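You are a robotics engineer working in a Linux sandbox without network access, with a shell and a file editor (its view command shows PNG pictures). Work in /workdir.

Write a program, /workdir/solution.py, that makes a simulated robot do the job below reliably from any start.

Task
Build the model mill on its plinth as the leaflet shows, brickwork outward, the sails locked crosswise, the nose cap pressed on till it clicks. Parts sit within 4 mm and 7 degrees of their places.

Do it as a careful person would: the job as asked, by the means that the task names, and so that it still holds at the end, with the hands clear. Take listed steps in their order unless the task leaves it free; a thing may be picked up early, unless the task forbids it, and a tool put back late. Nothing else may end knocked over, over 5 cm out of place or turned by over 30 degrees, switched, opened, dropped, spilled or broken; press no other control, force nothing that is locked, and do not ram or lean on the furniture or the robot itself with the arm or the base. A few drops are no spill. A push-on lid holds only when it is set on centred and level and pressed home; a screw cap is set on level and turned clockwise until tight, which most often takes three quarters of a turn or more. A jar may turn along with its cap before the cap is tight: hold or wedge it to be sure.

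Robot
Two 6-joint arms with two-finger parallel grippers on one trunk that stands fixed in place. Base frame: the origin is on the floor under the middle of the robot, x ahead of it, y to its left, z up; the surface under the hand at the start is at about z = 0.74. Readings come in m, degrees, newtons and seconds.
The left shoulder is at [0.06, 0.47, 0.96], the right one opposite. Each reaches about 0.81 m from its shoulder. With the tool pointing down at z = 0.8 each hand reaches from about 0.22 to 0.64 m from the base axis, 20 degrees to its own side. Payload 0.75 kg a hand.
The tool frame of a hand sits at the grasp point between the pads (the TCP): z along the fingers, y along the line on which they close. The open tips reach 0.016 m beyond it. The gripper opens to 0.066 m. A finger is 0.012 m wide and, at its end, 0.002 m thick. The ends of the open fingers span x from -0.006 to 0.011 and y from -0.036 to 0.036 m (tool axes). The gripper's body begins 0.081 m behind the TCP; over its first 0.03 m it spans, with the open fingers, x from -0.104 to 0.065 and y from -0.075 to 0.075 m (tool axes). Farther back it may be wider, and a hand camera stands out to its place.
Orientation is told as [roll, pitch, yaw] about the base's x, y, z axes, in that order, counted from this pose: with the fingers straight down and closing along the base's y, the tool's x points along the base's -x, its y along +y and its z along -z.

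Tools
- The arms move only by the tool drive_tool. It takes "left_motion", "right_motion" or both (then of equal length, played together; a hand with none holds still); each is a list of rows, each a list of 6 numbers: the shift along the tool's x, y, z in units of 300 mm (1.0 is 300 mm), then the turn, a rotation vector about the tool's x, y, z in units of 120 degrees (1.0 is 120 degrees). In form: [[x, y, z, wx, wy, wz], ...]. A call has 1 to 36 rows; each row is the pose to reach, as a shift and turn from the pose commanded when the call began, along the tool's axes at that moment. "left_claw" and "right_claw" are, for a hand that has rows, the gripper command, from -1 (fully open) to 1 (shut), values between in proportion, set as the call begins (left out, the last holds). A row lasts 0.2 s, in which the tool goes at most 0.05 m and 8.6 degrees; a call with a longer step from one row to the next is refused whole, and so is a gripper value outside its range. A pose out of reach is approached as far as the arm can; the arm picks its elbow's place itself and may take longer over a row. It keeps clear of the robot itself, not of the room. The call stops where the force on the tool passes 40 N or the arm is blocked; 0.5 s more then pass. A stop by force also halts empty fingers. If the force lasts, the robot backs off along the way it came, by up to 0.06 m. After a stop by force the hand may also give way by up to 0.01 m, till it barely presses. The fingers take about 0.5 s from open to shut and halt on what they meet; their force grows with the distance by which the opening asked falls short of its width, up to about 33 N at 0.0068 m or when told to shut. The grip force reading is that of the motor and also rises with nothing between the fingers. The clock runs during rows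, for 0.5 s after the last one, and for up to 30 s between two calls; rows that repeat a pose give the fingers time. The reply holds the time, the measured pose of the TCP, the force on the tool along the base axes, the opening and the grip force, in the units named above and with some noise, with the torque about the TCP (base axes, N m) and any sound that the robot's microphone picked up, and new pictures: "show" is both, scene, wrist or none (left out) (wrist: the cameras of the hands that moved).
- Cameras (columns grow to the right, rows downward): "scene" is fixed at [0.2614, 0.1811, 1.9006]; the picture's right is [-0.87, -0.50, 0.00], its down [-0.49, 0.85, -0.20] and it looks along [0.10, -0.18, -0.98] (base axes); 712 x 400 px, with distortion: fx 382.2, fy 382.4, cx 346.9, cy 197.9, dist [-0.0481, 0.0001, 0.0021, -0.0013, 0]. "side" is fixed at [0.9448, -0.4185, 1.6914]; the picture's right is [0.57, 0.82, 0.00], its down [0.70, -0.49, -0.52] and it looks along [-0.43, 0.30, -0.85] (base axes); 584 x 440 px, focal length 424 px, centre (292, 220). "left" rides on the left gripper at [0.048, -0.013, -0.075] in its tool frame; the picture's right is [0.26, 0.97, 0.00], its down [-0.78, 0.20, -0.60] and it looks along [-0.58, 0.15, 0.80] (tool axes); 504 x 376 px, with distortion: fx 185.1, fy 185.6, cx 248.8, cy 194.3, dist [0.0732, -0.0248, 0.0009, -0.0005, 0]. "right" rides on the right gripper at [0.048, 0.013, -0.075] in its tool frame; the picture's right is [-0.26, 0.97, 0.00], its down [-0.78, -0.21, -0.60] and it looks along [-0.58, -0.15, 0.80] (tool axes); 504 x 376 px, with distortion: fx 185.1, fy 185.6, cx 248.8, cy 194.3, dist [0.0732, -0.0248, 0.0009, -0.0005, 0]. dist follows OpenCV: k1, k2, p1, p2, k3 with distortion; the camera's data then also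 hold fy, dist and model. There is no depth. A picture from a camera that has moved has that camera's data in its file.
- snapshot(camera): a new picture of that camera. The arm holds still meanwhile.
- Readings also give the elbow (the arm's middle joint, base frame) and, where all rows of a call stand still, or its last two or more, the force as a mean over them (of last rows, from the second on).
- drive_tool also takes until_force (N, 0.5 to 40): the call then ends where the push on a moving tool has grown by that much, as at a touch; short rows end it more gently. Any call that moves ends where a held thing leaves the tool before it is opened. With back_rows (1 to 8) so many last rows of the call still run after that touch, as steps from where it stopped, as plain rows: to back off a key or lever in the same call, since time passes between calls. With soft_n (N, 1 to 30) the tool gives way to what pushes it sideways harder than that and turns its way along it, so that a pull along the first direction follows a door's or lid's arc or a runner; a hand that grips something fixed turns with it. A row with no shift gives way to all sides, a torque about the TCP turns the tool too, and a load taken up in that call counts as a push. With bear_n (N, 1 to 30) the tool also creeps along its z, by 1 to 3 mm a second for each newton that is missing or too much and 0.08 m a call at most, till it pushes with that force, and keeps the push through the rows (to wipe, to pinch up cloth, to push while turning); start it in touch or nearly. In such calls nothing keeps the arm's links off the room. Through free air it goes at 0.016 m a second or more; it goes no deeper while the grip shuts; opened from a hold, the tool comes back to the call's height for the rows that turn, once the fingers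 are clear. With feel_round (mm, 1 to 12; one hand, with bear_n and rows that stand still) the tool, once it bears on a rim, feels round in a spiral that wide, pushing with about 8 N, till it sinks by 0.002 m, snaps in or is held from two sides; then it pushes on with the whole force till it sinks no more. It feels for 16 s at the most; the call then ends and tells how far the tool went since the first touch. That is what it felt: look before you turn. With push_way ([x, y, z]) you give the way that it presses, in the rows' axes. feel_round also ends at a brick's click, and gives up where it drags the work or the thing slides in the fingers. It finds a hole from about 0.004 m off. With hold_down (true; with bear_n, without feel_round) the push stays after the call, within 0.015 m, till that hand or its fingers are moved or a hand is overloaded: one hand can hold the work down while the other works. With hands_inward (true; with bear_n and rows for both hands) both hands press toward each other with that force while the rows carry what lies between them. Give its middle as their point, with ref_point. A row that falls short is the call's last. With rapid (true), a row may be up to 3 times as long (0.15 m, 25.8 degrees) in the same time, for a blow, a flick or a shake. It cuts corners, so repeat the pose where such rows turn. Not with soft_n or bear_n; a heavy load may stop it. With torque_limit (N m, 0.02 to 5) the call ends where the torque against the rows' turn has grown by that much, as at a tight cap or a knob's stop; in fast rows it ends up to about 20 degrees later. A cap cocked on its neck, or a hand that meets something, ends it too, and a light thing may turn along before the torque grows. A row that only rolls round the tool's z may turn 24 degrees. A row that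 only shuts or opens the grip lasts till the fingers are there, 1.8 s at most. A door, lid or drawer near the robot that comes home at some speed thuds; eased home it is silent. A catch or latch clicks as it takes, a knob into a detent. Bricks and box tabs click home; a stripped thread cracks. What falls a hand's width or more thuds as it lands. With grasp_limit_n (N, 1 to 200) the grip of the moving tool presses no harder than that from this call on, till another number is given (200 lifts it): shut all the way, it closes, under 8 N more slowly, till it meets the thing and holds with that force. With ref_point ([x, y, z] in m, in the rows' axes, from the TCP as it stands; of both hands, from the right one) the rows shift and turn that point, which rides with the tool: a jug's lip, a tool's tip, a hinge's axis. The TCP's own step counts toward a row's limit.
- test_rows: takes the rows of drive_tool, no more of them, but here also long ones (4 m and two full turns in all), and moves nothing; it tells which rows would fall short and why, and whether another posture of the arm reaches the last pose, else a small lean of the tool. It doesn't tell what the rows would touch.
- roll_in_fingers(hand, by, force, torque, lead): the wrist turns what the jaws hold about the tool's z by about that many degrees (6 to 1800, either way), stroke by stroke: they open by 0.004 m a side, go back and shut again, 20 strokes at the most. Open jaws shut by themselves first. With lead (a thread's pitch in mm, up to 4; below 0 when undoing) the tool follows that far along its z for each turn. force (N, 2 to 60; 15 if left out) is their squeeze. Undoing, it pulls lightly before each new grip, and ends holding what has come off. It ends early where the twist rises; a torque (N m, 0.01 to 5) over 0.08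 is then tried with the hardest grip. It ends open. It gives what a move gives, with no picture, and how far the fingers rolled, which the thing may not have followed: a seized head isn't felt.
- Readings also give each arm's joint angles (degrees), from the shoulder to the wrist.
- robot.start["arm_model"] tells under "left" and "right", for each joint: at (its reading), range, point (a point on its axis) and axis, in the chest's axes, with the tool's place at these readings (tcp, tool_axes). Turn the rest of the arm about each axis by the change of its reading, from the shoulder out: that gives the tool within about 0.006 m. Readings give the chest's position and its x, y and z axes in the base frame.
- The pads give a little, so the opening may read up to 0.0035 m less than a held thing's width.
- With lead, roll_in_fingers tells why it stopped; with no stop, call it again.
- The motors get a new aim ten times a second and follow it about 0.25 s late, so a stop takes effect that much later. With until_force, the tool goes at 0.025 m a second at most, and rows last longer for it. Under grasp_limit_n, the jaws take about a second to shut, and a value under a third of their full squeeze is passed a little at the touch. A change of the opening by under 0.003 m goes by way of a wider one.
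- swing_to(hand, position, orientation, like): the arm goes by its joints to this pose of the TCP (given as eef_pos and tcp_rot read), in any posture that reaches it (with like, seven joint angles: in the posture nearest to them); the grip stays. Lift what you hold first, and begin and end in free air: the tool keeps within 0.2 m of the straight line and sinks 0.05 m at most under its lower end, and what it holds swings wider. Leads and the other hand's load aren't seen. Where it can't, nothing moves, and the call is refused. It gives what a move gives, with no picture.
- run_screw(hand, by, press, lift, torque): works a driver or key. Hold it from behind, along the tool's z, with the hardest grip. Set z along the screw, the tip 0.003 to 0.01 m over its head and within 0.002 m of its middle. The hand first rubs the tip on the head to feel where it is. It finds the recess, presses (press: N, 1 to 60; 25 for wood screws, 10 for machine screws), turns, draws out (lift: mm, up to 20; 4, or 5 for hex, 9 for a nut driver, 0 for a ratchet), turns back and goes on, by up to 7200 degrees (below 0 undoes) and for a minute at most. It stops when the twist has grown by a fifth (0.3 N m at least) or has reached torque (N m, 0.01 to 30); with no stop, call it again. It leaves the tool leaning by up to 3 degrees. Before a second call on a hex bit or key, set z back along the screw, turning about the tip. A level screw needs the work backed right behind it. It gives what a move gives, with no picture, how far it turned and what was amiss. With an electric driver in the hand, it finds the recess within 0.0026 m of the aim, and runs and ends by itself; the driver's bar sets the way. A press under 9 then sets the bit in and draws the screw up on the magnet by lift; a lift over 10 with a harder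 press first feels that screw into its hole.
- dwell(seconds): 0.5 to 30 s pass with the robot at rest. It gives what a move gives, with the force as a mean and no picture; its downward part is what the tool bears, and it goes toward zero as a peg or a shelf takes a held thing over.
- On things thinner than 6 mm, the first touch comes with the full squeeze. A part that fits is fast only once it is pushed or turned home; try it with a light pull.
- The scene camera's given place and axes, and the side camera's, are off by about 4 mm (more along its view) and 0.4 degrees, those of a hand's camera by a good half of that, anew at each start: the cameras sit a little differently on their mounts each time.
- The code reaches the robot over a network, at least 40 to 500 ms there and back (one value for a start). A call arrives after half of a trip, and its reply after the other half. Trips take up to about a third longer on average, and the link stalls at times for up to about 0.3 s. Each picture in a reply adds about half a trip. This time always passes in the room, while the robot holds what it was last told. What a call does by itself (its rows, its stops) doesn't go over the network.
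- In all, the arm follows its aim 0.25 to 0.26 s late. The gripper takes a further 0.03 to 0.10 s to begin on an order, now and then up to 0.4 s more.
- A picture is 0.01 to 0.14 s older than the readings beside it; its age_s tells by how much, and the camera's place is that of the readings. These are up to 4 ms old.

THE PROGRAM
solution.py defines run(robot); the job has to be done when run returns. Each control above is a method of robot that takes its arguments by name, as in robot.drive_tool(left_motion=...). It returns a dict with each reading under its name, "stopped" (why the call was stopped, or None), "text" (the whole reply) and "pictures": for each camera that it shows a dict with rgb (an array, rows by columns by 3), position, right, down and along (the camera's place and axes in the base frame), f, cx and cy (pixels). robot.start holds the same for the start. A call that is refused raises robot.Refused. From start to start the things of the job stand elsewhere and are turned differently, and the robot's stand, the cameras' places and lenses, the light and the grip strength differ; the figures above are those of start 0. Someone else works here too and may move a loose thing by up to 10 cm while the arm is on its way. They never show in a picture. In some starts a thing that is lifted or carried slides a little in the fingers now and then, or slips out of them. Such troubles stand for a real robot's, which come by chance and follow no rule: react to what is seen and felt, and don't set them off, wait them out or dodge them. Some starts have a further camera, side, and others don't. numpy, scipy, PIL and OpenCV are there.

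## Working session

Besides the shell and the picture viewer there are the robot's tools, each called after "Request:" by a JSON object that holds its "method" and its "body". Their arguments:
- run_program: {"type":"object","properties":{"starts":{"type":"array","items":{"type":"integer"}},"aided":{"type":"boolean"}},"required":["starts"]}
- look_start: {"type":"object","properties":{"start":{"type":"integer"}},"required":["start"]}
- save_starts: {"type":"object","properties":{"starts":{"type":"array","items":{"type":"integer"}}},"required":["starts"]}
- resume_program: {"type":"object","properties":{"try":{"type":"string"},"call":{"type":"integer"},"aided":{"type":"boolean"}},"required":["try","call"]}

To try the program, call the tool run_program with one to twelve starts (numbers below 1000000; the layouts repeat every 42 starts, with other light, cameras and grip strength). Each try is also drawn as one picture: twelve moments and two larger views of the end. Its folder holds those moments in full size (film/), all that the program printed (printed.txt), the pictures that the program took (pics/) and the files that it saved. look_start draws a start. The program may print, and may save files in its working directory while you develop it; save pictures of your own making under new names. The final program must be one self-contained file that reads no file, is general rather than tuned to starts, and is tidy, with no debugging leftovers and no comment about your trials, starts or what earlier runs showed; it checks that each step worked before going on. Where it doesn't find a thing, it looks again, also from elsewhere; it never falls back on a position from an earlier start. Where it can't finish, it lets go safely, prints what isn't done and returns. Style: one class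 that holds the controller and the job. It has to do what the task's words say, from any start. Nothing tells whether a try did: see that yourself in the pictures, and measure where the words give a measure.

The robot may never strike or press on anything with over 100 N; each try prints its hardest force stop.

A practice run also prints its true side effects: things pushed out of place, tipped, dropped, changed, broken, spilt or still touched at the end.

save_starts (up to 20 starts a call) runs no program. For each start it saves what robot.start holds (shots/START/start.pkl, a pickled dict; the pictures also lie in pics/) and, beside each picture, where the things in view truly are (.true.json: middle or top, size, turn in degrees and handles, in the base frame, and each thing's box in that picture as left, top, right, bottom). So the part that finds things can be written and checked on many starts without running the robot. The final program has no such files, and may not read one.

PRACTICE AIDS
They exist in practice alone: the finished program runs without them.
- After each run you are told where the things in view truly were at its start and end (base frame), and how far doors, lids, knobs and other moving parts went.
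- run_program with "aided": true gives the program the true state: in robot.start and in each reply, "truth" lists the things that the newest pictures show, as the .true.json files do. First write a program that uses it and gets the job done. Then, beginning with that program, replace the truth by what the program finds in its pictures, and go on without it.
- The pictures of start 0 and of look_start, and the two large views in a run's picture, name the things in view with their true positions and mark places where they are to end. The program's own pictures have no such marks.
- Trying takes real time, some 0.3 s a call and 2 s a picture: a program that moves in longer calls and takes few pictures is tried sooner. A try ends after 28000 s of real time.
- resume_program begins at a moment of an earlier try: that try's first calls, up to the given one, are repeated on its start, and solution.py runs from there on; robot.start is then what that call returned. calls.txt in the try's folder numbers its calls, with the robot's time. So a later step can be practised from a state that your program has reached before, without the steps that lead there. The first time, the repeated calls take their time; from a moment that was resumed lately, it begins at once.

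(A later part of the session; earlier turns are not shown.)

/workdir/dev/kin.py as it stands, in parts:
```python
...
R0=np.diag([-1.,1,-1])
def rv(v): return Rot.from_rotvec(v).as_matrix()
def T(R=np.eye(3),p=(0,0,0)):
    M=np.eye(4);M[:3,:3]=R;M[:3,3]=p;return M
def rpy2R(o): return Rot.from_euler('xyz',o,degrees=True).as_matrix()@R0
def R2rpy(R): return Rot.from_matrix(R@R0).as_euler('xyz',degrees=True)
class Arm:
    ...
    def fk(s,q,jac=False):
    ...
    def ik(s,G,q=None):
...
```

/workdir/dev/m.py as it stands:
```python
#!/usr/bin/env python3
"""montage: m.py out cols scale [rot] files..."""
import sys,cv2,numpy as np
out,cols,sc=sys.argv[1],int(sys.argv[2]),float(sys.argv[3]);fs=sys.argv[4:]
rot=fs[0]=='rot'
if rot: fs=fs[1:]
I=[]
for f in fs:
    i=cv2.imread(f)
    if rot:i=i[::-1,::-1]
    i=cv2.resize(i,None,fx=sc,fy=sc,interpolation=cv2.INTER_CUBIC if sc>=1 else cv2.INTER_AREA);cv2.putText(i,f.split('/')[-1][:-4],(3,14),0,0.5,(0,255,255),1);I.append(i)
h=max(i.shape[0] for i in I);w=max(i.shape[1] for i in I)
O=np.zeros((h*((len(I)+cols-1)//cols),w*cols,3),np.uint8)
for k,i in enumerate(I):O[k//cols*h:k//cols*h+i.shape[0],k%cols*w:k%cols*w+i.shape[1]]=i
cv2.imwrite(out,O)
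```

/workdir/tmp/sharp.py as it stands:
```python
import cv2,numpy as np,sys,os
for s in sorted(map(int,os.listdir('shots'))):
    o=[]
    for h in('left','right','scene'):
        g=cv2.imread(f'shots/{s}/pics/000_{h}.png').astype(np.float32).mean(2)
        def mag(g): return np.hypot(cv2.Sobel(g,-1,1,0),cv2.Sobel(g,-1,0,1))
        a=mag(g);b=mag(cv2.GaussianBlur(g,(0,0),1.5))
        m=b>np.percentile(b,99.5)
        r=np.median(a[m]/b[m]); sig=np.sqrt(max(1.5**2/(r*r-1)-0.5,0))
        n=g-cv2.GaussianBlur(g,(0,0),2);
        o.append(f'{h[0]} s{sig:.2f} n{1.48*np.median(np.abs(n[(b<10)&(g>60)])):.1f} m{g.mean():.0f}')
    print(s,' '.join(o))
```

View /workdir/tmp/a.png

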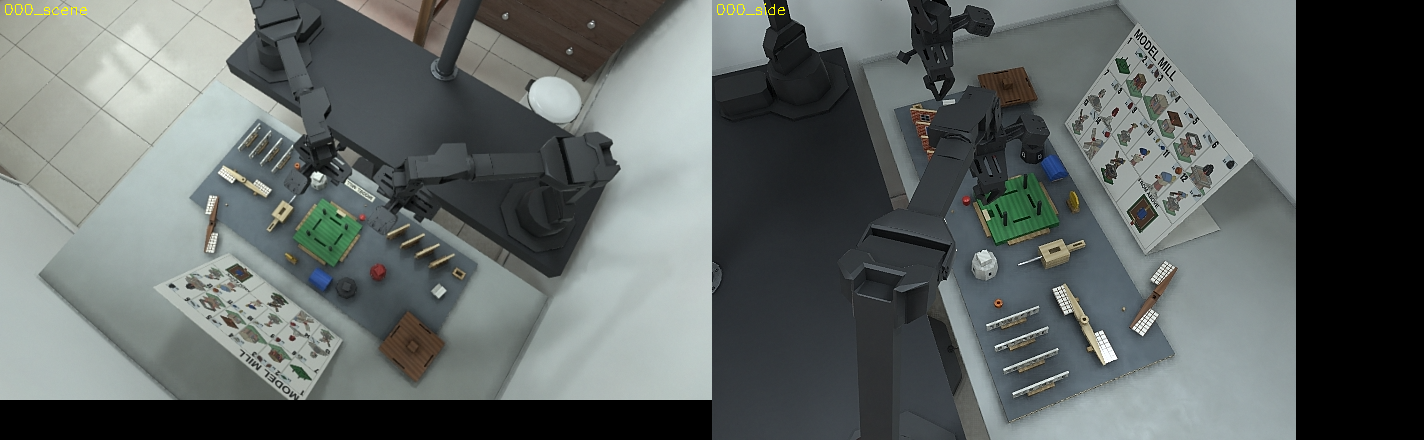

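```bash
cd /workdir; cat >> dev/kin.py <<'E'
import cv2,pickle,json,glob
def proj(c,P):
    d=np.asarray(P,float)-np.array(c['position'])
    x=d@np.array(c['right']);y=d@np.array(c['down']);z=d@np.array(c['along'])
    x=x/z;y=y/z
    if 'dist' in c:
        k1,k2,p1,p2,k3=c['dist'];r=x*x+y*y;g=1+k1*r+k2*r*r
        x,y=x*g+2*p1*x*y+p2*(r+2*x*x),y*g+p1*(r+2*y*y)+2*p2*x*y
    return np.stack([c['f']*x+c['cx'],c.get('fy',c['f'])*y+c['cy']],-1)
def ray(c,uv):
    K=np.array([[c['f'],0,c['cx']],[0,c.get('fy',c['f']),c['cy']],[0,0,1]])
    p=cv2.undistortPoints(np.array(uv,float).reshape(-1,1,2),K,np.array(c.get('dist',np.zeros(5)),float)).reshape(-1,2)
    d=p[:,:1]*c['right']+p[:,1:]*c['down']+np.array(c['along']);return d/np.linalg.norm(d,axis=1,keepdims=True)
def tri(obs):
    A=np.zeros((3,3));b=np.zeros(3)
    for c,uv in obs:
        d=ray(c,uv)[0];P=np.eye(3)-np.outer(d,d);A+=P;b+=P@c['position']
    return np.linalg.solve(A,b)
def start(s): return pickle.load(open(f'/workdir/shots/{s}/start.pkl','rb'))
def camT(c):
    u,_,v=np.linalg.svd(np.array([c['right'],c['down'],c['along']]).T);return T(u@v,c['position'])
def toolT(r,h): return T(rpy2R(r[h+'_tcp_rot']),r[h+'_eef_pos'])
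def truth(s):
    D={}
    for f in glob.glob(f'/workdir/shots/{s}/pics/*.true.json'):
        for t in json.load(open(f))['things']:
            t.pop('box',None);D[json.dumps(t)]=t
    return list(D.values())
inv=np.linalg.inv
np.set_printoptions(precision=4,suppress=True,linewidth=160)
E
cd dev; python3 -c "
from kin import *
d=start(9);a,b=d['pictures']['scene'],d['pictures']['side']
P=[tri([(a,u),(b,(v[0]-712,v[1]))]) for u,v in [((232,253),(1147,252)),((153,287),(1253,155)),((342,341),(1065,124))]]
print(P,np.linalg.norm(P[1]-P[0]),np.linalg.norm(P[2]-P[0]))
for s in range(4):
  d=start(s)
  for h in('left','right'):
    X=inv(toolT(d,h))@camT(d['pictures'][h]);c=d['pictures'][h];print(s,h,X[:3,3],X[:3,2],c['f'],c['fy'],c['cx'],c['cy'],c['dist'])
    m=d['arm_model'][h];A=Arm(m);print('   ',A.fk(np.zeros(7))[:3].ravel())
"

```

```text
[array([ 0.6542, -0.2091,  0.7503]), array([ 0.8018, -0.2139,  1.0077]), array([0.6607, 0.2022, 0.7448])] 0.29671235034013027 0.4113134675800134
0 left [ 0.0473 -0.0127 -0.0739] [-0.5777  0.1533  0.8017] 185.1 185.6 248.8 194.3 [ 0.0732 -0.0248  0.0009 -0.0005  0.    ]
    [ 1.      0.0009 -0.0005  0.1196 -0.0009  1.      0.0001  0.47    0.0005 -0.0001  1.      1.7598]
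0 right [ 0.0478  0.0108 -0.075 ] [-0.5771 -0.1521  0.8024] 185.1 185.6 248.8 194.3 [ 0.0732 -0.0248  0.0009 -0.0005  0.    ]
    [ 1.     -0.0007 -0.0006  0.1197  0.0007  1.      0.0001 -0.47    0.0006 -0.0001  1.      1.7598]
1 left [ 0.0478 -0.0122 -0.0733] [-0.5772  0.1516  0.8024] 185.1 185.6 248.8 194.3 [ 0.0732 -0.0248  0.0009 -0.0005  0.    ]
    [ 1.      0.0007 -0.0009  0.1195 -0.0007  1.     -0.      0.47    0.0009  0.      1.      1.7598]
1 right [ 0.0464  0.0124 -0.0752] [-0.5762 -0.1543  0.8026] 185.1 185.6 248.8 194.3 [ 0.0732 -0.0248  0.0009 -0.0005  0.    ]
    [ 1.     -0.0009 -0.0008  0.1194  0.0009  1.     -0.0001 -0.4701  0.0008  0.0001  1.      1.7597]
2 left [ 0.0477 -0.0126 -0.0739] [-0.5767  0.1529  0.8026] 185.1 185.6 248.8 194.3 [ 0.0732 -0.0248  0.0009 -0.0005  0.    ]
    [ 1.      0.0009 -0.0009  0.1195 -0.0009  1.     -0.0001  0.47    0.0009  0.0001  1.      1.7599]
2 right [ 0.0489  0.0122 -0.075 ] [-0.5765 -0.1523  0.8028] 185.1 185.6 248.8 194.3 [ 0.0732 -0.0248  0.0009 -0.0005  0.    ]
    [ 1.     -0.0007 -0.0009  0.1194  0.0007  1.      0.     -0.47    0.0009 -0.      1.      1.7598]
3 left [ 0.0476 -0.0129 -0.0742] [-0.5771  0.154   0.8021] 185.1 185.6 248.8 194.3 [ 0.0732 -0.0248  0.0009 -0.0005  0.    ]
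    [ 1.      0.0009 -0.0009  0.1195 -0.0009  1.     -0.      0.4701  0.0009  0.      1.      1.7598]
3 right [ 0.0484  0.0116 -0.0749] [-0.5778 -0.1506  0.8021] 185.1 185.6 248.8 194.3 [ 0.0732 -0.0248  0.0009 -0.0005  0.    ]
    [ 1.     -0.0007 -0.0009  0.1195  0.0007  1.     -0.0001 -0.47    0.0009  0.0001  1.      1.7598]
```

Request:
{"method": "save_starts", "body": {"starts": [51,93,135,177,219,261,303,345,387,429,471,513]}}

```text
shots/51: start.pkl, pics/000_scene.true.json, pics/000_right.true.json, pics/000_left.true.json, pics/000_side.true.json
shots/93: start.pkl, pics/000_scene.true.json, pics/000_right.true.json, pics/000_left.true.json, pics/000_side.true.json
shots/135: start.pkl, pics/000_scene.true.json, pics/000_right.true.json, pics/000_left.true.json, pics/000_side.true.json
shots/177: start.pkl, pics/000_scene.true.json, pics/000_right.true.json, pics/000_left.true.json, pics/000_side.true.json
shots/219: start.pkl, pics/000_scene.true.json, pics/000_right.true.json, pics/000_left.true.json, pics/000_side.true.json
shots/261: start.pkl, pics/000_scene.true.json, pics/000_right.true.json, pics/000_left.true.json, pics/000_side.true.json
shots/303: start.pkl, pics/000_scene.true.json, pics/000_right.true.json, pics/000_left.true.json, pics/000_side.true.json
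shots/345: start.pkl, pics/000_scene.true.json, pics/000_right.true.json, pics/000_left.true.json, pics/000_side.true.json
shots/387: start.pkl, pics/000_scene.true.json, pics/000_right.true.json, pics/000_left.true.json, pics/000_side.true.json
shots/429: start.pkl, pics/000_scene.true.json, pics/000_right.true.json, pics/000_left.true.json, pics/000_side.true.json
shots/471: start.pkl, pics/000_scene.true.json, pics/000_right.true.json, pics/000_left.true.json, pics/000_side.true.json
shots/513: start.pkl, pics/000_scene.true.json, pics/000_right.true.json, pics/000_left.true.json, pics/000_side.true.json
```

```bash
cd /workdir; python3 tmp/sharp.py | tail -12; for s in 51 93 135 177 219 261 303 345 387 429 471 513; do ls shots/$s/pics | wc -l; done | xargs
```

```text
51 l s0.83 n0.8 m81 r s0.41 n0.8 m61 s s0.69 n0.8 m99
93 l s0.89 n0.8 m94 r s0.43 n0.9 m91 s s0.56 n0.8 m99
135 l s0.90 n0.8 m87 r s0.61 n0.9 m96 s s0.59 n0.8 m109
177 l s0.68 n0.8 m96 r s0.86 n0.9 m101 s s0.43 n0.9 m117
219 l s0.70 n0.8 m95 r s0.98 n1.0 m126 s s0.42 n0.8 m124
261 l s0.94 n0.8 m95 r s0.73 n0.9 m89 s s0.40 n0.8 m110
303 l s0.85 n0.8 m71 r s0.68 n0.9 m87 s s0.59 n0.8 m97
345 l s0.71 n0.9 m103 r s0.42 n0.9 m96 s s0.42 n0.9 m120
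387 l s0.68 n0.8 m78 r s0.89 n0.8 m82 s s0.46 n0.8 m117
429 l s0.72 n0.8 m87 r s0.99 n0.9 m99 s s0.48 n0.8 m88
471 l s0.67 n0.8 m85 r s0.68 n0.9 m105 s s0.44 n0.9 m127
513 l s0.53 n0.8 m86 r s0.50 n0.9 m91 s s0.65 n0.8 m123
12 12 12 12 12 12 12 12 12 12 12 12
```

```bash
cd /workdir; cat > dev/expl.py <<'E'
from kin import *
def toolR(az,tilt,spin=0):
    """tool z leaning by tilt toward azimuth az; spin about tool z"""
    return rv([0,0,np.radians(az)])@rv([0,-np.radians(tilt),0])@R0@rv([0,0,np.radians(spin)])
BODY=np.array([[x,y,z] for x in(-.104,.065) for y in(-.075,.075) for z in(-.081,-.16)]+[[x,y,.016] for x in(-.006,.011) for y in(-.036,.036)])
def plan(arms):
    V=[]
    up=np.array([.5,0,.866]);n=np.array([.866,0,-.5])
    for h,ys in(('left',(.165,.10,.035)),('right',(-.035,-.10,-.165))):
        for k,y in enumerate(ys):
            for v in (.05,.13,.215)[::1 if k%2==0 else -1]:
                P=np.array([.657,y,.747])+v*up
                best=None
                for az in (0,10,20,30):
                  for tilt in (50,60,70):
                    R=toolR(az*(-1 if h=='left' else 1),tilt)
                    for d in(.032,.04,.05,.06,.08):
                        G=T(R,P-d*R[:,2]+R[:,0]*-0.012);B=BODY@R.T+G[:3,3]
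                        if ((B-P)@n).max()>-.012 or B[:,2].min()<.76 or B[:8,2].min()<.82:continue
                        q=arms[h].ik(G)
                        if q is not None:
                            c=d+az*.0002
                            if best is None or c<best[0]:best=(c,G,az,tilt,d)
                if best:V.append((h,best[1],f'leaf{y}_{v}'))
                else: print('no',h,y,v)
    return V
if __name__=='__main__':
    d=start(513);arms={h:Arm(d['arm_model'][h]) for h in('left','right')}
    for h,G,n in plan(arms):print(h,n,G[:3,3],R2rpy(G[:3,:3]))
E
cd dev; python3 expl.py
```

```text
left leaf0.165_0.05 [0.6652 0.165  0.8201] [  0. -50.   0.]
left leaf0.165_0.13 [0.7052 0.165  0.8893] [  0. -50.   0.]
left leaf0.165_0.215 [0.7428 0.165  0.9596] [  0. -60.   0.]
left leaf0.1_0.215 [0.7315 0.1058 0.9581] [  0. -70. -10.]
left leaf0.1_0.13 [0.7003 0.1    0.886 ] [  0. -60.   0.]
left leaf0.1_0.05 [0.6652 0.1    0.8201] [  0. -50.   0.]
left leaf0.035_0.05 [0.6519 0.0403 0.8316] [ -0. -50. -10.]
left leaf0.035_0.13 [0.689  0.0408 0.8845] [  0. -70. -10.]
left leaf0.035_0.215 [0.7274 0.0564 0.9616] [ -0. -70. -30.]
right leaf-0.035_0.05 [ 0.6519 -0.0403  0.8316] [  0. -50.  10.]
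right leaf-0.035_0.13 [ 0.689  -0.0408  0.8845] [ -0. -70.  10.]
right leaf-0.035_0.215 [ 0.7274 -0.0564  0.9616] [  0. -70.  30.]
right leaf-0.1_0.215 [ 0.7315 -0.1058  0.9581] [ -0. -70.  10.]
right leaf-0.1_0.13 [ 0.7003 -0.1     0.886 ] [  0. -60.   0.]
right leaf-0.1_0.05 [ 0.6652 -0.1     0.8201] [  0. -50.   0.]
right leaf-0.165_0.05 [ 0.6652 -0.165   0.8201] [  0. -50.   0.]
right leaf-0.165_0.13 [ 0.7052 -0.165   0.8893] [  0. -50.   0.]
right leaf-0.165_0.215 [ 0.7428 -0.165   0.9596] [  0. -60.   0.]
```

```bash
cd /workdir; cat >> dev/expl.py <<'E'
class Drv:
    def __init__(s,robot):
        s.r=robot;s.arms={h:Arm(robot.start['arm_model'][h]) for h in('left','right')};s.cmd={};s.log=[];s.last=robot.start
    def swing(s,h,G):
        s.last=s.r.swing_to(hand=h,position=G[:3,3].tolist(),orientation=R2rpy(G[:3,:3]).tolist());s.cmd[h]=G
    def line(s,h,*Gs,hold=0,claw=None,step=.04,**kw):
        P=[];A=s.cmd[h]
        for G in Gs:
            w=Rot.from_matrix(G[:3,:3]@A[:3,:3].T).as_rotvec();d=G[:3,3]-A[:3,3]
            n=int(max(np.linalg.norm(d)/step,np.degrees(np.linalg.norm(w))/8))+1
            P+=[T(rv(w*k/n)@A[:3,:3],A[:3,3]+d*k/n) for k in range(1,n+1)];A=G
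        P+=[A]*hold
        while P:
            C=s.cmd[h];rows=[]
            for G in P[:36]:
                D=inv(C)@G;r=np.r_[D[:3,3]/.3,np.degrees(Rot.from_matrix(D[:3,:3]).as_rotvec())/120]
                if np.abs(r).max()>1:break
                rows.append(r.tolist())
            s.cmd[h]=P[len(rows)-1];P=P[len(rows):]
            k=dict(kw) if not P else {}
            if claw is not None:k[h+'_claw']=claw
            s.last=s.r.drive_tool(**{h+'_motion':rows},**k)
            if s.last['stopped']:print('STOP',s.last['stopped']);break
        return s.last
    def keep(s,name,h):
        s.log.append((name,h,s.cmd[h].copy(),s.last))
    def save(s): pickle.dump(s.log,open('log.pkl','wb'))
def up(G,z): G=G.copy();G[2,3]=max(z,G[2,3]);return G
HOME={'left':T(R0,[.25,.40,1.02]),'right':T(R0,[.25,-.40,1.02])}
def views(D,h,name,P,ztop,specs,clear=.83):
    for az,tilt,spin in specs:
        R=toolR(az,tilt,spin);q=None
        for d in np.arange(.02,.2,.005):
            G=T(R,np.array(P)-d*R[:,2]-.012*R[:,0]);B=BODY@R.T+G[:3,3]
            if B[8:,2].min()>ztop+.015 and B[:8,2].min()>clear:break
        q=D.arms[h].ik(G)
        if q is None:print('no',name,az,tilt,spin);continue
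        D.line(h,up(D.cmd[h],.87),up(G,.87),G,hold=1,show='wrist');D.keep(name,h)
E
cat > solution.py <<'E'
import sys
sys.path.insert(0,'/workdir/dev')
from expl import *
def run(robot):
    D=Drv(robot)
    for h in HOME: D.swing(h,HOME[h])
    for c in('scene','side'): D.last=robot.snapshot(camera=c);D.keep(c,'left')
    V=plan(D.arms)
    for h,s in(('left',-1),('right',1)):
        for hh,G,n in V:
            if hh==h:
                D.line(h,G@T(p=[0,0,-.05]),G,hold=1,show='wrist');D.keep(n,h);D.line(h,G@T(p=[0,0,-.05]))
        D.line(h,D.cmd[h]@T(p=[0,0,-.1]))
        S=[(0,0,0),(s*45,15,0),(s*90,10,0),(-s*45,5,0),(s*45,-20,0)]
        if h=='left':
            views(D,h,'plinth',[.42,0,.77],.80,S)
            views(D,h,'roof',[.56,.06,.77],.80,[(-30,20,0),(-45,25,0),(-70,30,0)])
            views(D,h,'wide',[.536,.134,.785],.81,S)
            views(D,h,'narrow',[.447,.184,.785],.81,S)
            views(D,h,'deck',[.561,.372,.77],.79,S)
            views(D,h,'step',[.393,.355,.765],.81,S)
            views(D,h,'wall',[.32,.165,.79],.815,S+[(60,15,0),(-120,10,0)])
            views(D,h,'wall4',[.32,.315,.79],.815,[(0,0,0),(-120,20,0)])
            views(D,h,'stephold',[.32,.37,.76],.815,[(0,0,0)])
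        else:
            views(D,h,'head',[.459,-.15,.77],.785,S)
            views(D,h,'fantail',[.56,-.045,.775],.80,[(10,20,0),(45,25,0),(80,30,0)])
            views(D,h,'medium',[.319,-.123,.785],.81,S)
            views(D,h,'rail',[.33,-.39,.77],.785,S+[(90,25,0)])
            views(D,h,'sailA',[.455,-.32,.76],.775,S)
            views(D,h,'sailB',[.615,-.31,.76],.775,S)
            views(D,h,'ring',[.318,-.215,.756],.785,[(0,0,0),(0,15,0),(-45,0,0)])
            views(D,h,'cap',[.34,.045,.756],.775,[(0,0,0),(0,25,0),(60,20,0)])
        D.line(h,up(D.cmd[h],.95),HOME[h])
    D.save()
E
```

```text
(no output)
```

Request:
{"method": "run_program", "body": {"starts": [513], "aided": true}}

```text
start 513: the program ran to its end; ended at 308 s after 126 calls; force stops 1, the hardest at 40 N; side effects: none; picture: runs/008_start513/film.png
truly, at the start (base frame, m): door wall middle [0.32, 0.265, 0.782], turned -30.0 degrees; window wall middle [0.32, 0.165, 0.782], turned -30.0 degrees; window wall middle [0.32, 0.215, 0.782], turned -30.0 degrees; window wall middle [0.32, 0.315, 0.782], turned -30.0 degrees; doorstep block middle [0.393, 0.355, 0.763], turned -13.0 degrees; gallery deck middle [0.561, 0.372, 0.768], turned 84.0 degrees; gallery railing middle [0.33, -0.255, 0.768], turned 0.0 degrees; gallery railing middle [0.33, -0.3, 0.768], turned 0.0 degrees; gallery railing middle [0.33, -0.345, 0.768], turned 0.0 degrees; gallery railing middle [0.33, -0.39, 0.768], turned 0.0 degrees; wide storey middle [0.536, 0.134, 0.778], turned -166.0 degrees; medium storey middle [0.319, -0.123, 0.778], turned -173.0 degrees; narrow storey middle [0.447, 0.184, 0.778], turned -112.0 degrees; mill head middle [0.459, -0.15, 0.767], turned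 -90.0 degrees; mill roof middle [0.56, 0.06, 0.771], turned 0.0 degrees; mill fantail middle [0.56, -0.045, 0.775], turned -90.0 degrees
truly, at the end (base frame, m): door wall middle [0.32, 0.265, 0.782], turned -30.0 degrees; window wall middle [0.32, 0.165, 0.782], turned -30.0 degrees; window wall middle [0.32, 0.215, 0.782], turned -30.0 degrees; window wall middle [0.32, 0.315, 0.782], turned -30.0 degrees; doorstep block middle [0.393, 0.355, 0.763], turned -13.0 degrees; gallery deck middle [0.561, 0.372, 0.768], turned 84.0 degrees; gallery railing middle [0.33, -0.255, 0.768], turned 0.0 degrees; gallery railing middle [0.33, -0.3, 0.768], turned 0.0 degrees; gallery railing middle [0.33, -0.345, 0.768], turned 0.0 degrees; gallery railing middle [0.33, -0.39, 0.768], turned 0.0 degrees; wide storey middle [0.536, 0.134, 0.778], turned -166.0 degrees; medium storey middle [0.319, -0.123, 0.778], turned -173.0 degrees; narrow storey middle [0.447, 0.184, 0.778], turned -112.0 degrees; mill head middle [0.459, -0.15, 0.767], turned -90.0 degrees; mill roof middle [0.56, 0.06, 0.771], turned 0.0 degrees; mill fantail middle [0.56, -0.045, 0.775], turned -90.0 degrees
no plinth -45 -20 0
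no wide -45 -20 0
STOP stopped in row 3 (left hand): the force on the tool passed its limit at 40 N (the readings are from after the stop); the commanded pose is now the measured one
STOP stopped in row 3 (left hand): the arm was blocked (upper arm on something outside); the commanded pose is now the measured one
STOP stopped in row 3 (left hand): the arm was blocked (upper arm on something outside); the commanded pose is now the measured one
STOP stopped in row 3 (left hand): the arm was blocked (upper arm on something outside); the commanded pose is now the measured one
STOP stopped in row 3 (left hand): the arm was blocked (upper arm on something outside); the commanded pose is now the measured one
no head 45 -20 0
no sailB 45 -20 0
```

```bash
cd /workdir; cat > tmp/l.py <<'E'
import sys;sys.path.insert(0,'dev')
from kin import *
L=pickle.load(open('runs/008_start513/log.pkl','rb'))
import os;os.makedirs('tmp/v',exist_ok=True)
for i,(n,h,G,r) in enumerate(L):
    c=list(r['pictures'].values())[0]
    cv2.imwrite(f'tmp/v/{i:03d}_{n}.png',c['rgb'][...,::-1])
    if r['stopped'] : print(i,n,r['stopped'][:40],r['left_elbow'],r['left_eef_pos'],r['left_joint angles'])
print(start(513)['pictures']['scene']['position'],start(513)['pictures']['side']['position'])
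print(set(t['name'] for l in L for t in l[3]['truth']))
print(L[60][3]['truth'][:2])
E
python3 tmp/l.py; ls tmp/v | xargs; dev/m.py tmp/a.png 2 1 tmp/v/000* tmp/v/001*
python3 - <<'E'
import cv2,glob,numpy as np
f=sorted(glob.glob('/workdir/tmp/v/*leaf*'))
def g(y,v):
    i=cv2.imread([a for a in f if a.endswith(f'leaf{y}_{v}.png')][0])[::-1,::-1]
    return cv2.resize(i[130:330,140:370],None,fx=2.2,fy=2.2,interpolation=cv2.INTER_CUBIC)
for k,ys in enumerate([(.165,.1,.035),(-.035,-.1,-.165)]):
    cv2.imwrite(f'/workdir/tmp/l{k}.png',np.vstack([np.hstack([g(y,v) for y in ys]) for v in(.215,.13,.05)]))
E
```

```text
000_scene.png 001_side.png 002_leaf0.165_0.05.png 003_leaf0.165_0.13.png 004_leaf0.165_0.215.png 005_leaf0.1_0.215.png 006_leaf0.1_0.13.png 007_leaf0.1_0.05.png 008_leaf0.035_0.05.png 009_leaf0.035_0.13.png 010_leaf0.035_0.215.png 011_plinth.png 012_plinth.png 013_plinth.png 014_plinth.png 015_roof.png 016_roof.png 017_roof.png 018_wide.png 019_wide.png 020_wide.png 021_wide.png 022_narrow.png 023_narrow.png 024_narrow.png 025_narrow.png 026_narrow.png 027_deck.png 028_deck.png 029_deck.pngTraceback (most recent call last):
  File "/workdir/tmp/l.py", line 6, in <module>
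    c=list(r['pictures'].values())[0]
      ~~~~~~~~~~~~~~~~~~~~~~~~~~~~^^^
IndexError: list index out of range
Traceback (most recent call last):
  File "<stdin>", line 7, in <module>
  File "<stdin>", line 4, in g
IndexError: list index out of range
```

View /workdir/tmp/a.png

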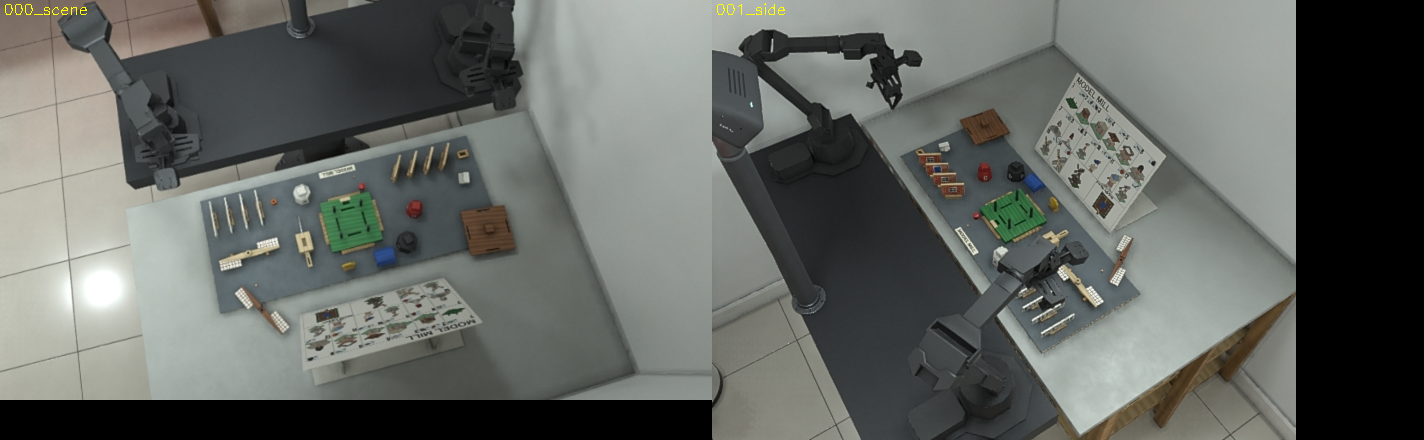

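View /workdir/tmp/l0.png

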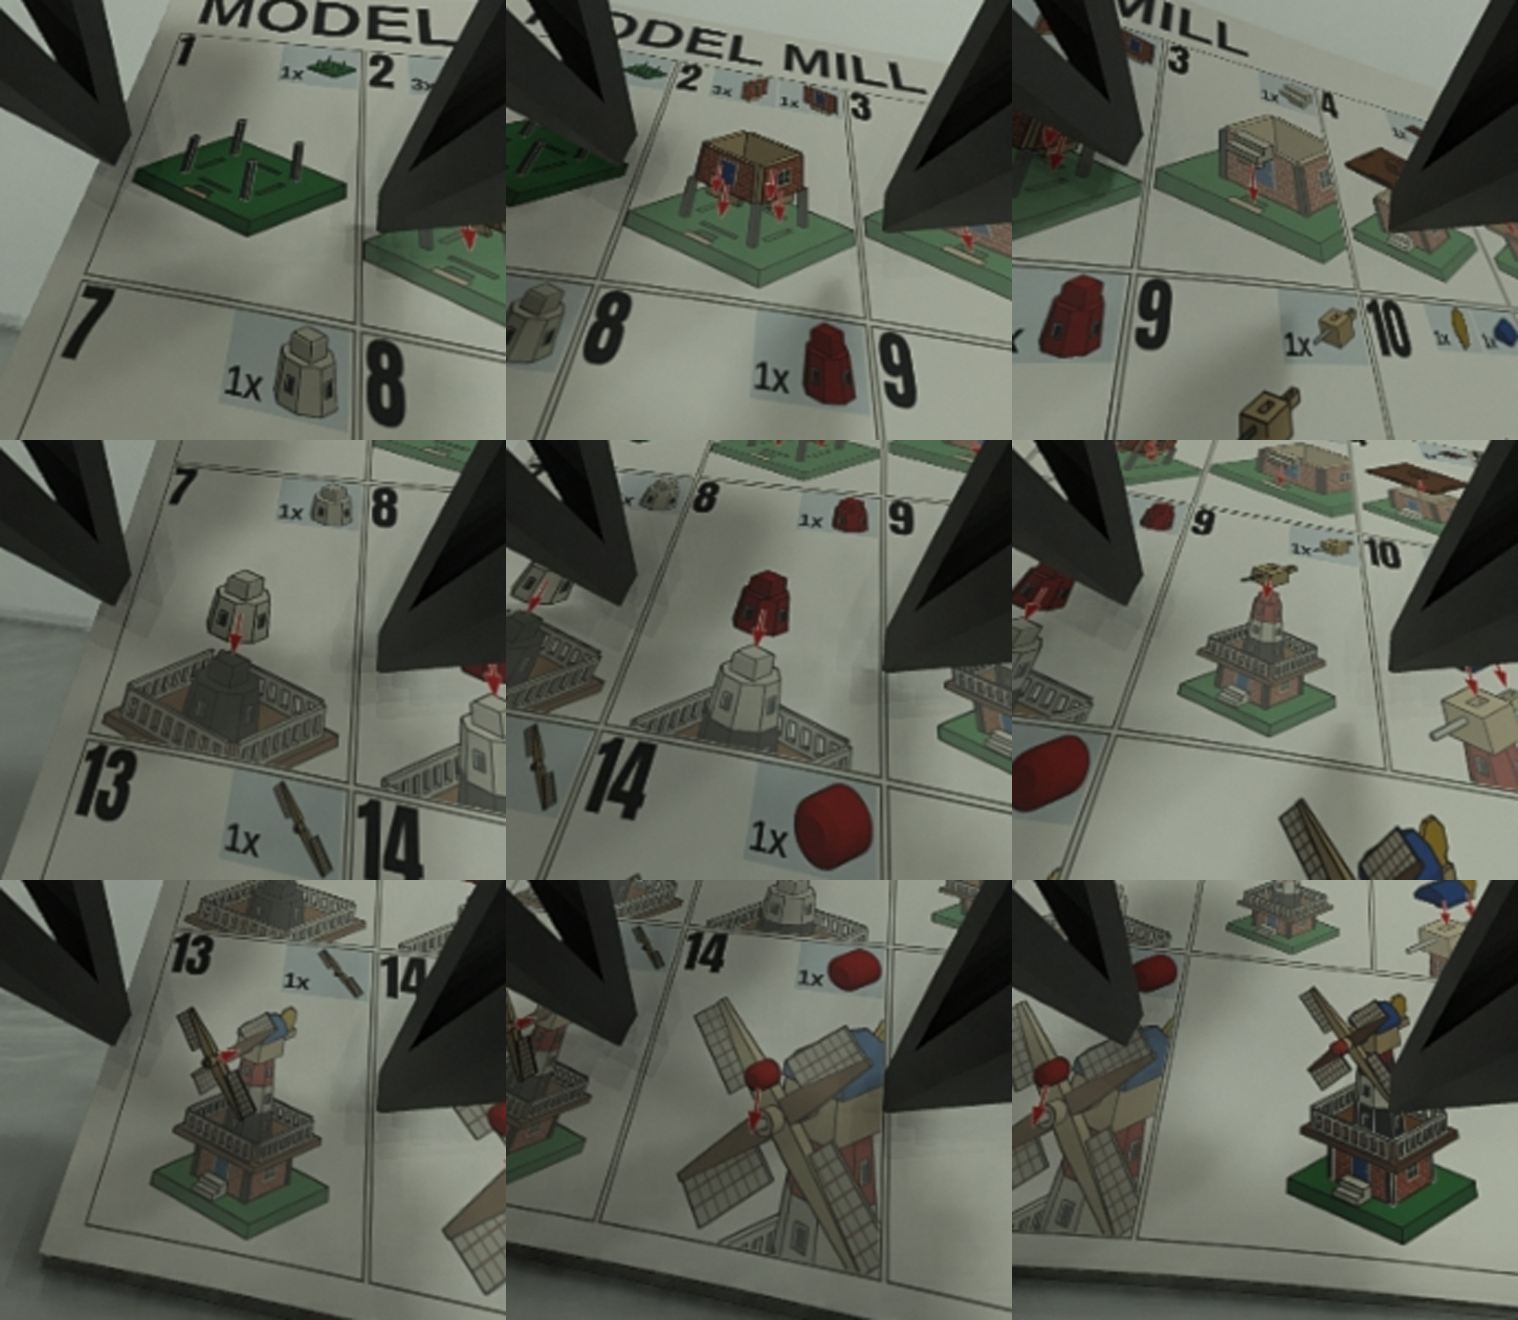

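View /workdir/tmp/l1.png

```text
The path /workdir/tmp/l1.png does not exist. Please provide a valid path.
```

```bash
cd /workdir; sed -i "s/^    c=list.*/    c=(list(r['pictures'].values())+[0])[0]/; s/^    cv2.imwrite/    if c: cv2.imwrite/" tmp/l.py; python3 tmp/l.py; ls tmp/v | tail -n +31 | xargs
python3 - <<'E'
import cv2,glob,numpy as np
f=sorted(glob.glob('/workdir/tmp/v/*leaf*'))
def g(y,v):
    i=cv2.imread([a for a in f if a.endswith(f'leaf{y}_{v}.png')][0])[::-1,::-1]
    return cv2.resize(i[130:330,140:370],None,fx=2.2,fy=2.2,interpolation=cv2.INTER_CUBIC)
for k,ys in enumerate([(.165,.1,.035),(-.035,-.1,-.165)]):
    cv2.imwrite(f'/workdir/tmp/l{k}.png',np.vstack([np.hstack([g(y,v) for y in ys]) for v in(.215,.13,.05)]))
E
```

```text
30 deck stopped in row 3 (left hand): the force  [-0.0256, 0.5777, 1.2337] [0.2557, 0.2374, 0.9962] [50.6, -37.5, 0.0, 154.5, 164.1, -3.6, -27.0]
32 step stopped in row 3 (left hand): the arm wa [-0.0256, 0.5777, 1.2337] [0.2538, 0.2488, 0.9813] [50.4, -37.5, 0.0, 154.5, 164.1, -9.0, -29.9]
33 step stopped in row 3 (left hand): the arm wa [-0.0265, 0.5756, 1.2336] [0.252, 0.2636, 0.9668] [50.3, -37.6, 0.0, 154.6, 162.2, -14.9, -28.5]
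34 step stopped in row 3 (left hand): the arm wa [-0.0277, 0.5741, 1.2315] [0.2434, 0.2757, 0.95] [49.9, -37.7, 0.1, 155.5, 166.7, -18.8, -41.3]
35 step stopped in row 3 (left hand): the arm wa [-0.0308, 0.5736, 1.2354] [0.2331, 0.2877, 0.9368] [49.4, -37.8, 0.1, 155.4, 171.1, -24.8, -46.0]
[ 0.8207 -0.1151  2.187 ] [-0.1933 -0.9484  2.2462]
{'medium storey', 'wide storey', 'mill fantail', 'mill head', 'narrow storey', 'mill roof', 'gallery deck', 'gallery railing', 'doorstep block', 'window wall', 'door wall'}
[{'name': 'door wall', 'centre': [0.32, 0.265, 0.782], 'size': [0.071, 0.006, 0.061], 'yaw': -30.0, 'tilt': 0, 'foot_top_z': [0.752, 0.813]}, {'name': 'window wall', 'centre': [0.32, 0.165, 0.782], 'size': [0.071, 0.006, 0.061], 'yaw': -30.0, 'tilt': 0, 'foot_top_z': [0.752, 0.813]}]
031_deck.png 032_step.png 033_step.png 034_step.png 036_step.png 037_wall.png 038_wall.png 039_wall.png 040_wall.png 041_wall.png 042_wall.png 043_wall.png 044_wall4.png 045_wall4.png 046_stephold.png 047_leaf-0.035_0.05.png 048_leaf-0.035_0.13.png 049_leaf-0.035_0.215.png 050_leaf-0.1_0.215.png 051_leaf-0.1_0.13.png 052_leaf-0.1_0.05.png 053_leaf-0.165_0.05.png 054_leaf-0.165_0.13.png 055_leaf-0.165_0.215.png 056_head.png 057_head.png 058_head.png 059_head.png 060_fantail.png 061_fantail.png 062_fantail.png 063_medium.png 064_medium.png 065_medium.png 066_medium.png 067_medium.png 068_rail.png 069_rail.png 070_rail.png 071_rail.png 072_rail.png 073_rail.png 074_sailA.png 075_sailA.png 076_sailA.png 077_sailA.png 078_sailA.png 079_sailB.png 080_sailB.png 081_sailB.png 082_sailB.png 083_ring.png 084_ring.png 085_ring.png 086_cap.png 087_cap.png 088_cap.png
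```

View /workdir/tmp/l1.png

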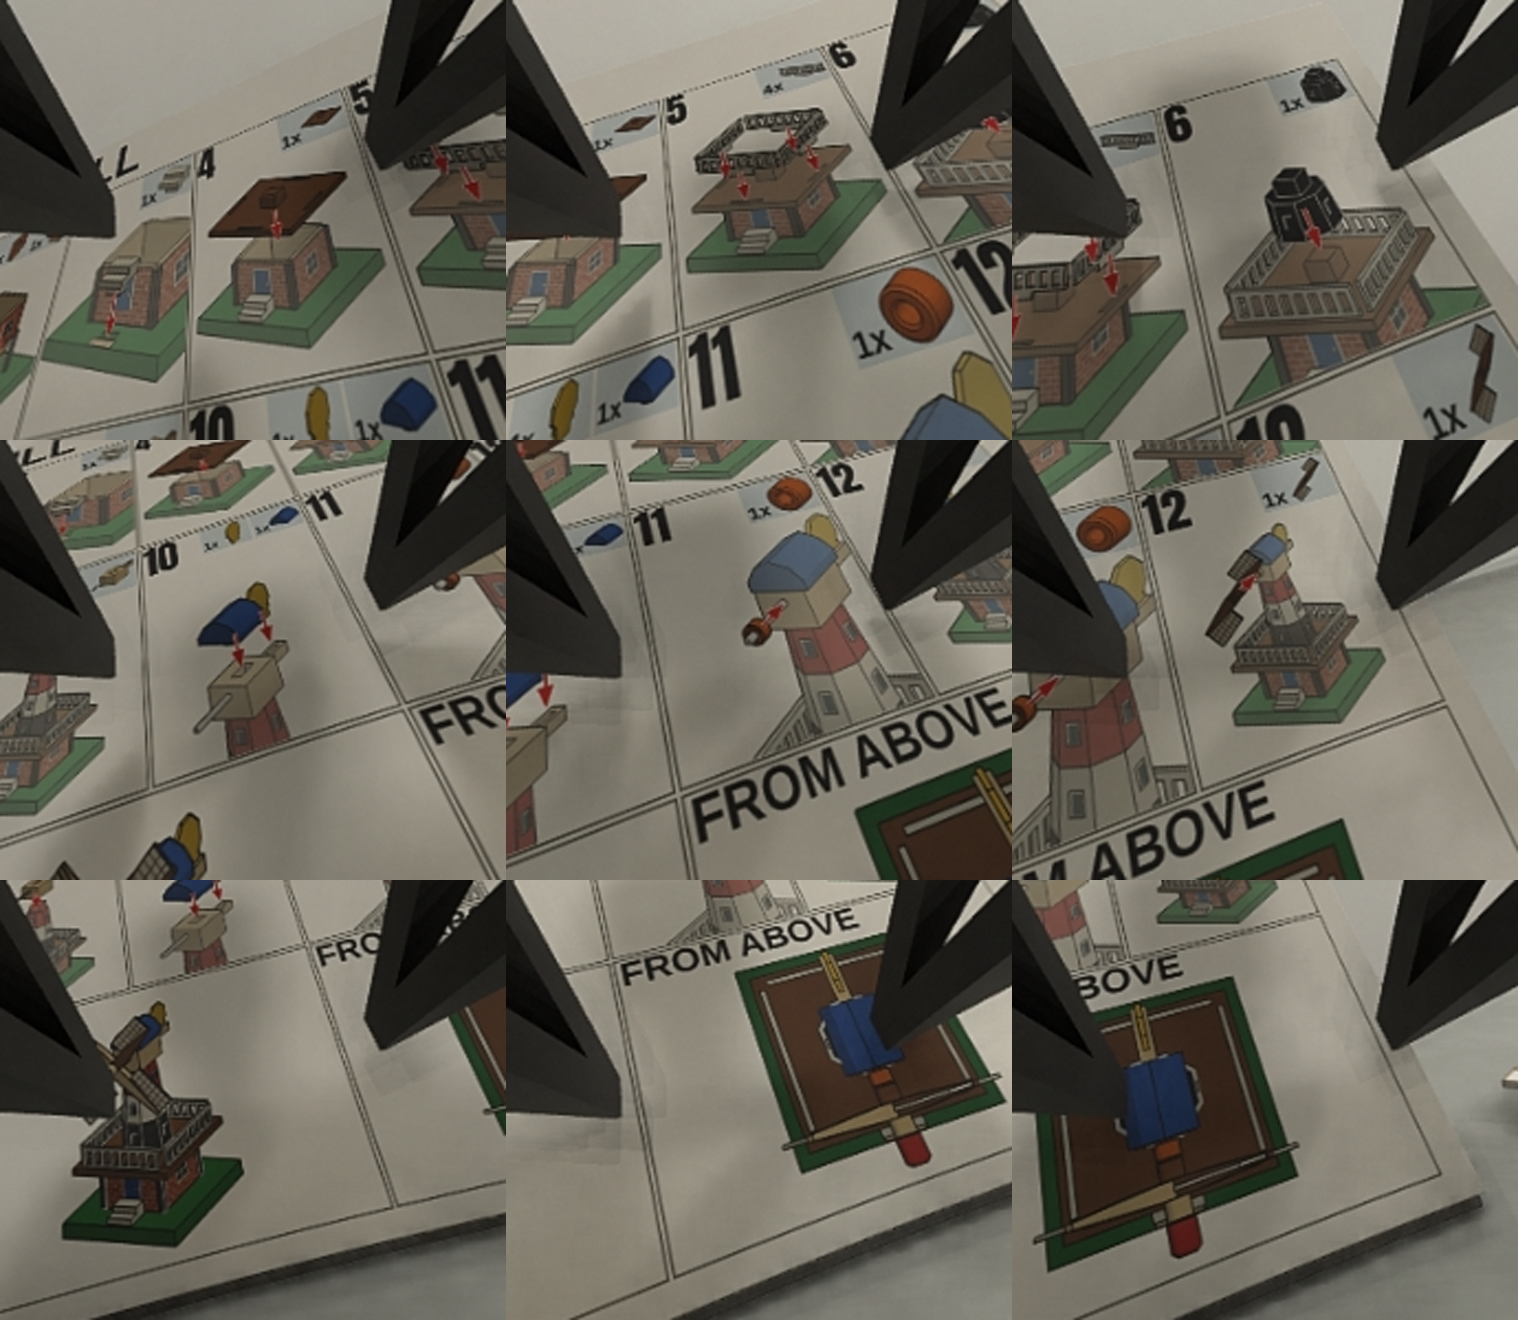

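```bash
cd /workdir; cat > dev/c.py <<'E'
#!/usr/bin/env python3
"""crop montage of wrist pictures turned upright: c.py out cols scale x0 y0 x1 y1 files"""
import sys,cv2,numpy as np
out,cols,sc=sys.argv[1],int(sys.argv[2]),float(sys.argv[3]);x0,y0,x1,y1=map(int,sys.argv[4:8]);I=[]
for f in sys.argv[8:]:
    i=cv2.imread(f)[y0:y1,x0:x1][::-1,::-1]
    i=(255*(i/255.)**.75).astype(np.uint8)
    i=cv2.resize(i,None,fx=sc,fy=sc,interpolation=cv2.INTER_CUBIC);cv2.putText(i,f.split('/')[-1][:-4],(3,14),0,0.5,(0,255,255),1);I.append(i)
h,w=I[0].shape[:2]
O=np.zeros((h*((len(I)+cols-1)//cols),w*cols,3),np.uint8)
for k,i in enumerate(I):O[k//cols*h:k//cols*h+i.shape[0],k%cols*w:k%cols*w+i.shape[1]]=i
cv2.imwrite(out,O)
E
chmod +x dev/c.py; dev/c.py tmp/a.png 2 2.2 80 0 420 260 tmp/v/01[1-4]*; dev/c.py tmp/b.png 4 2.2 170 50 330 200 tmp/v/01[5-9]* tmp/v/02[2-4]* tmp/v/06[0-7]*
```

```text
(no output)
```

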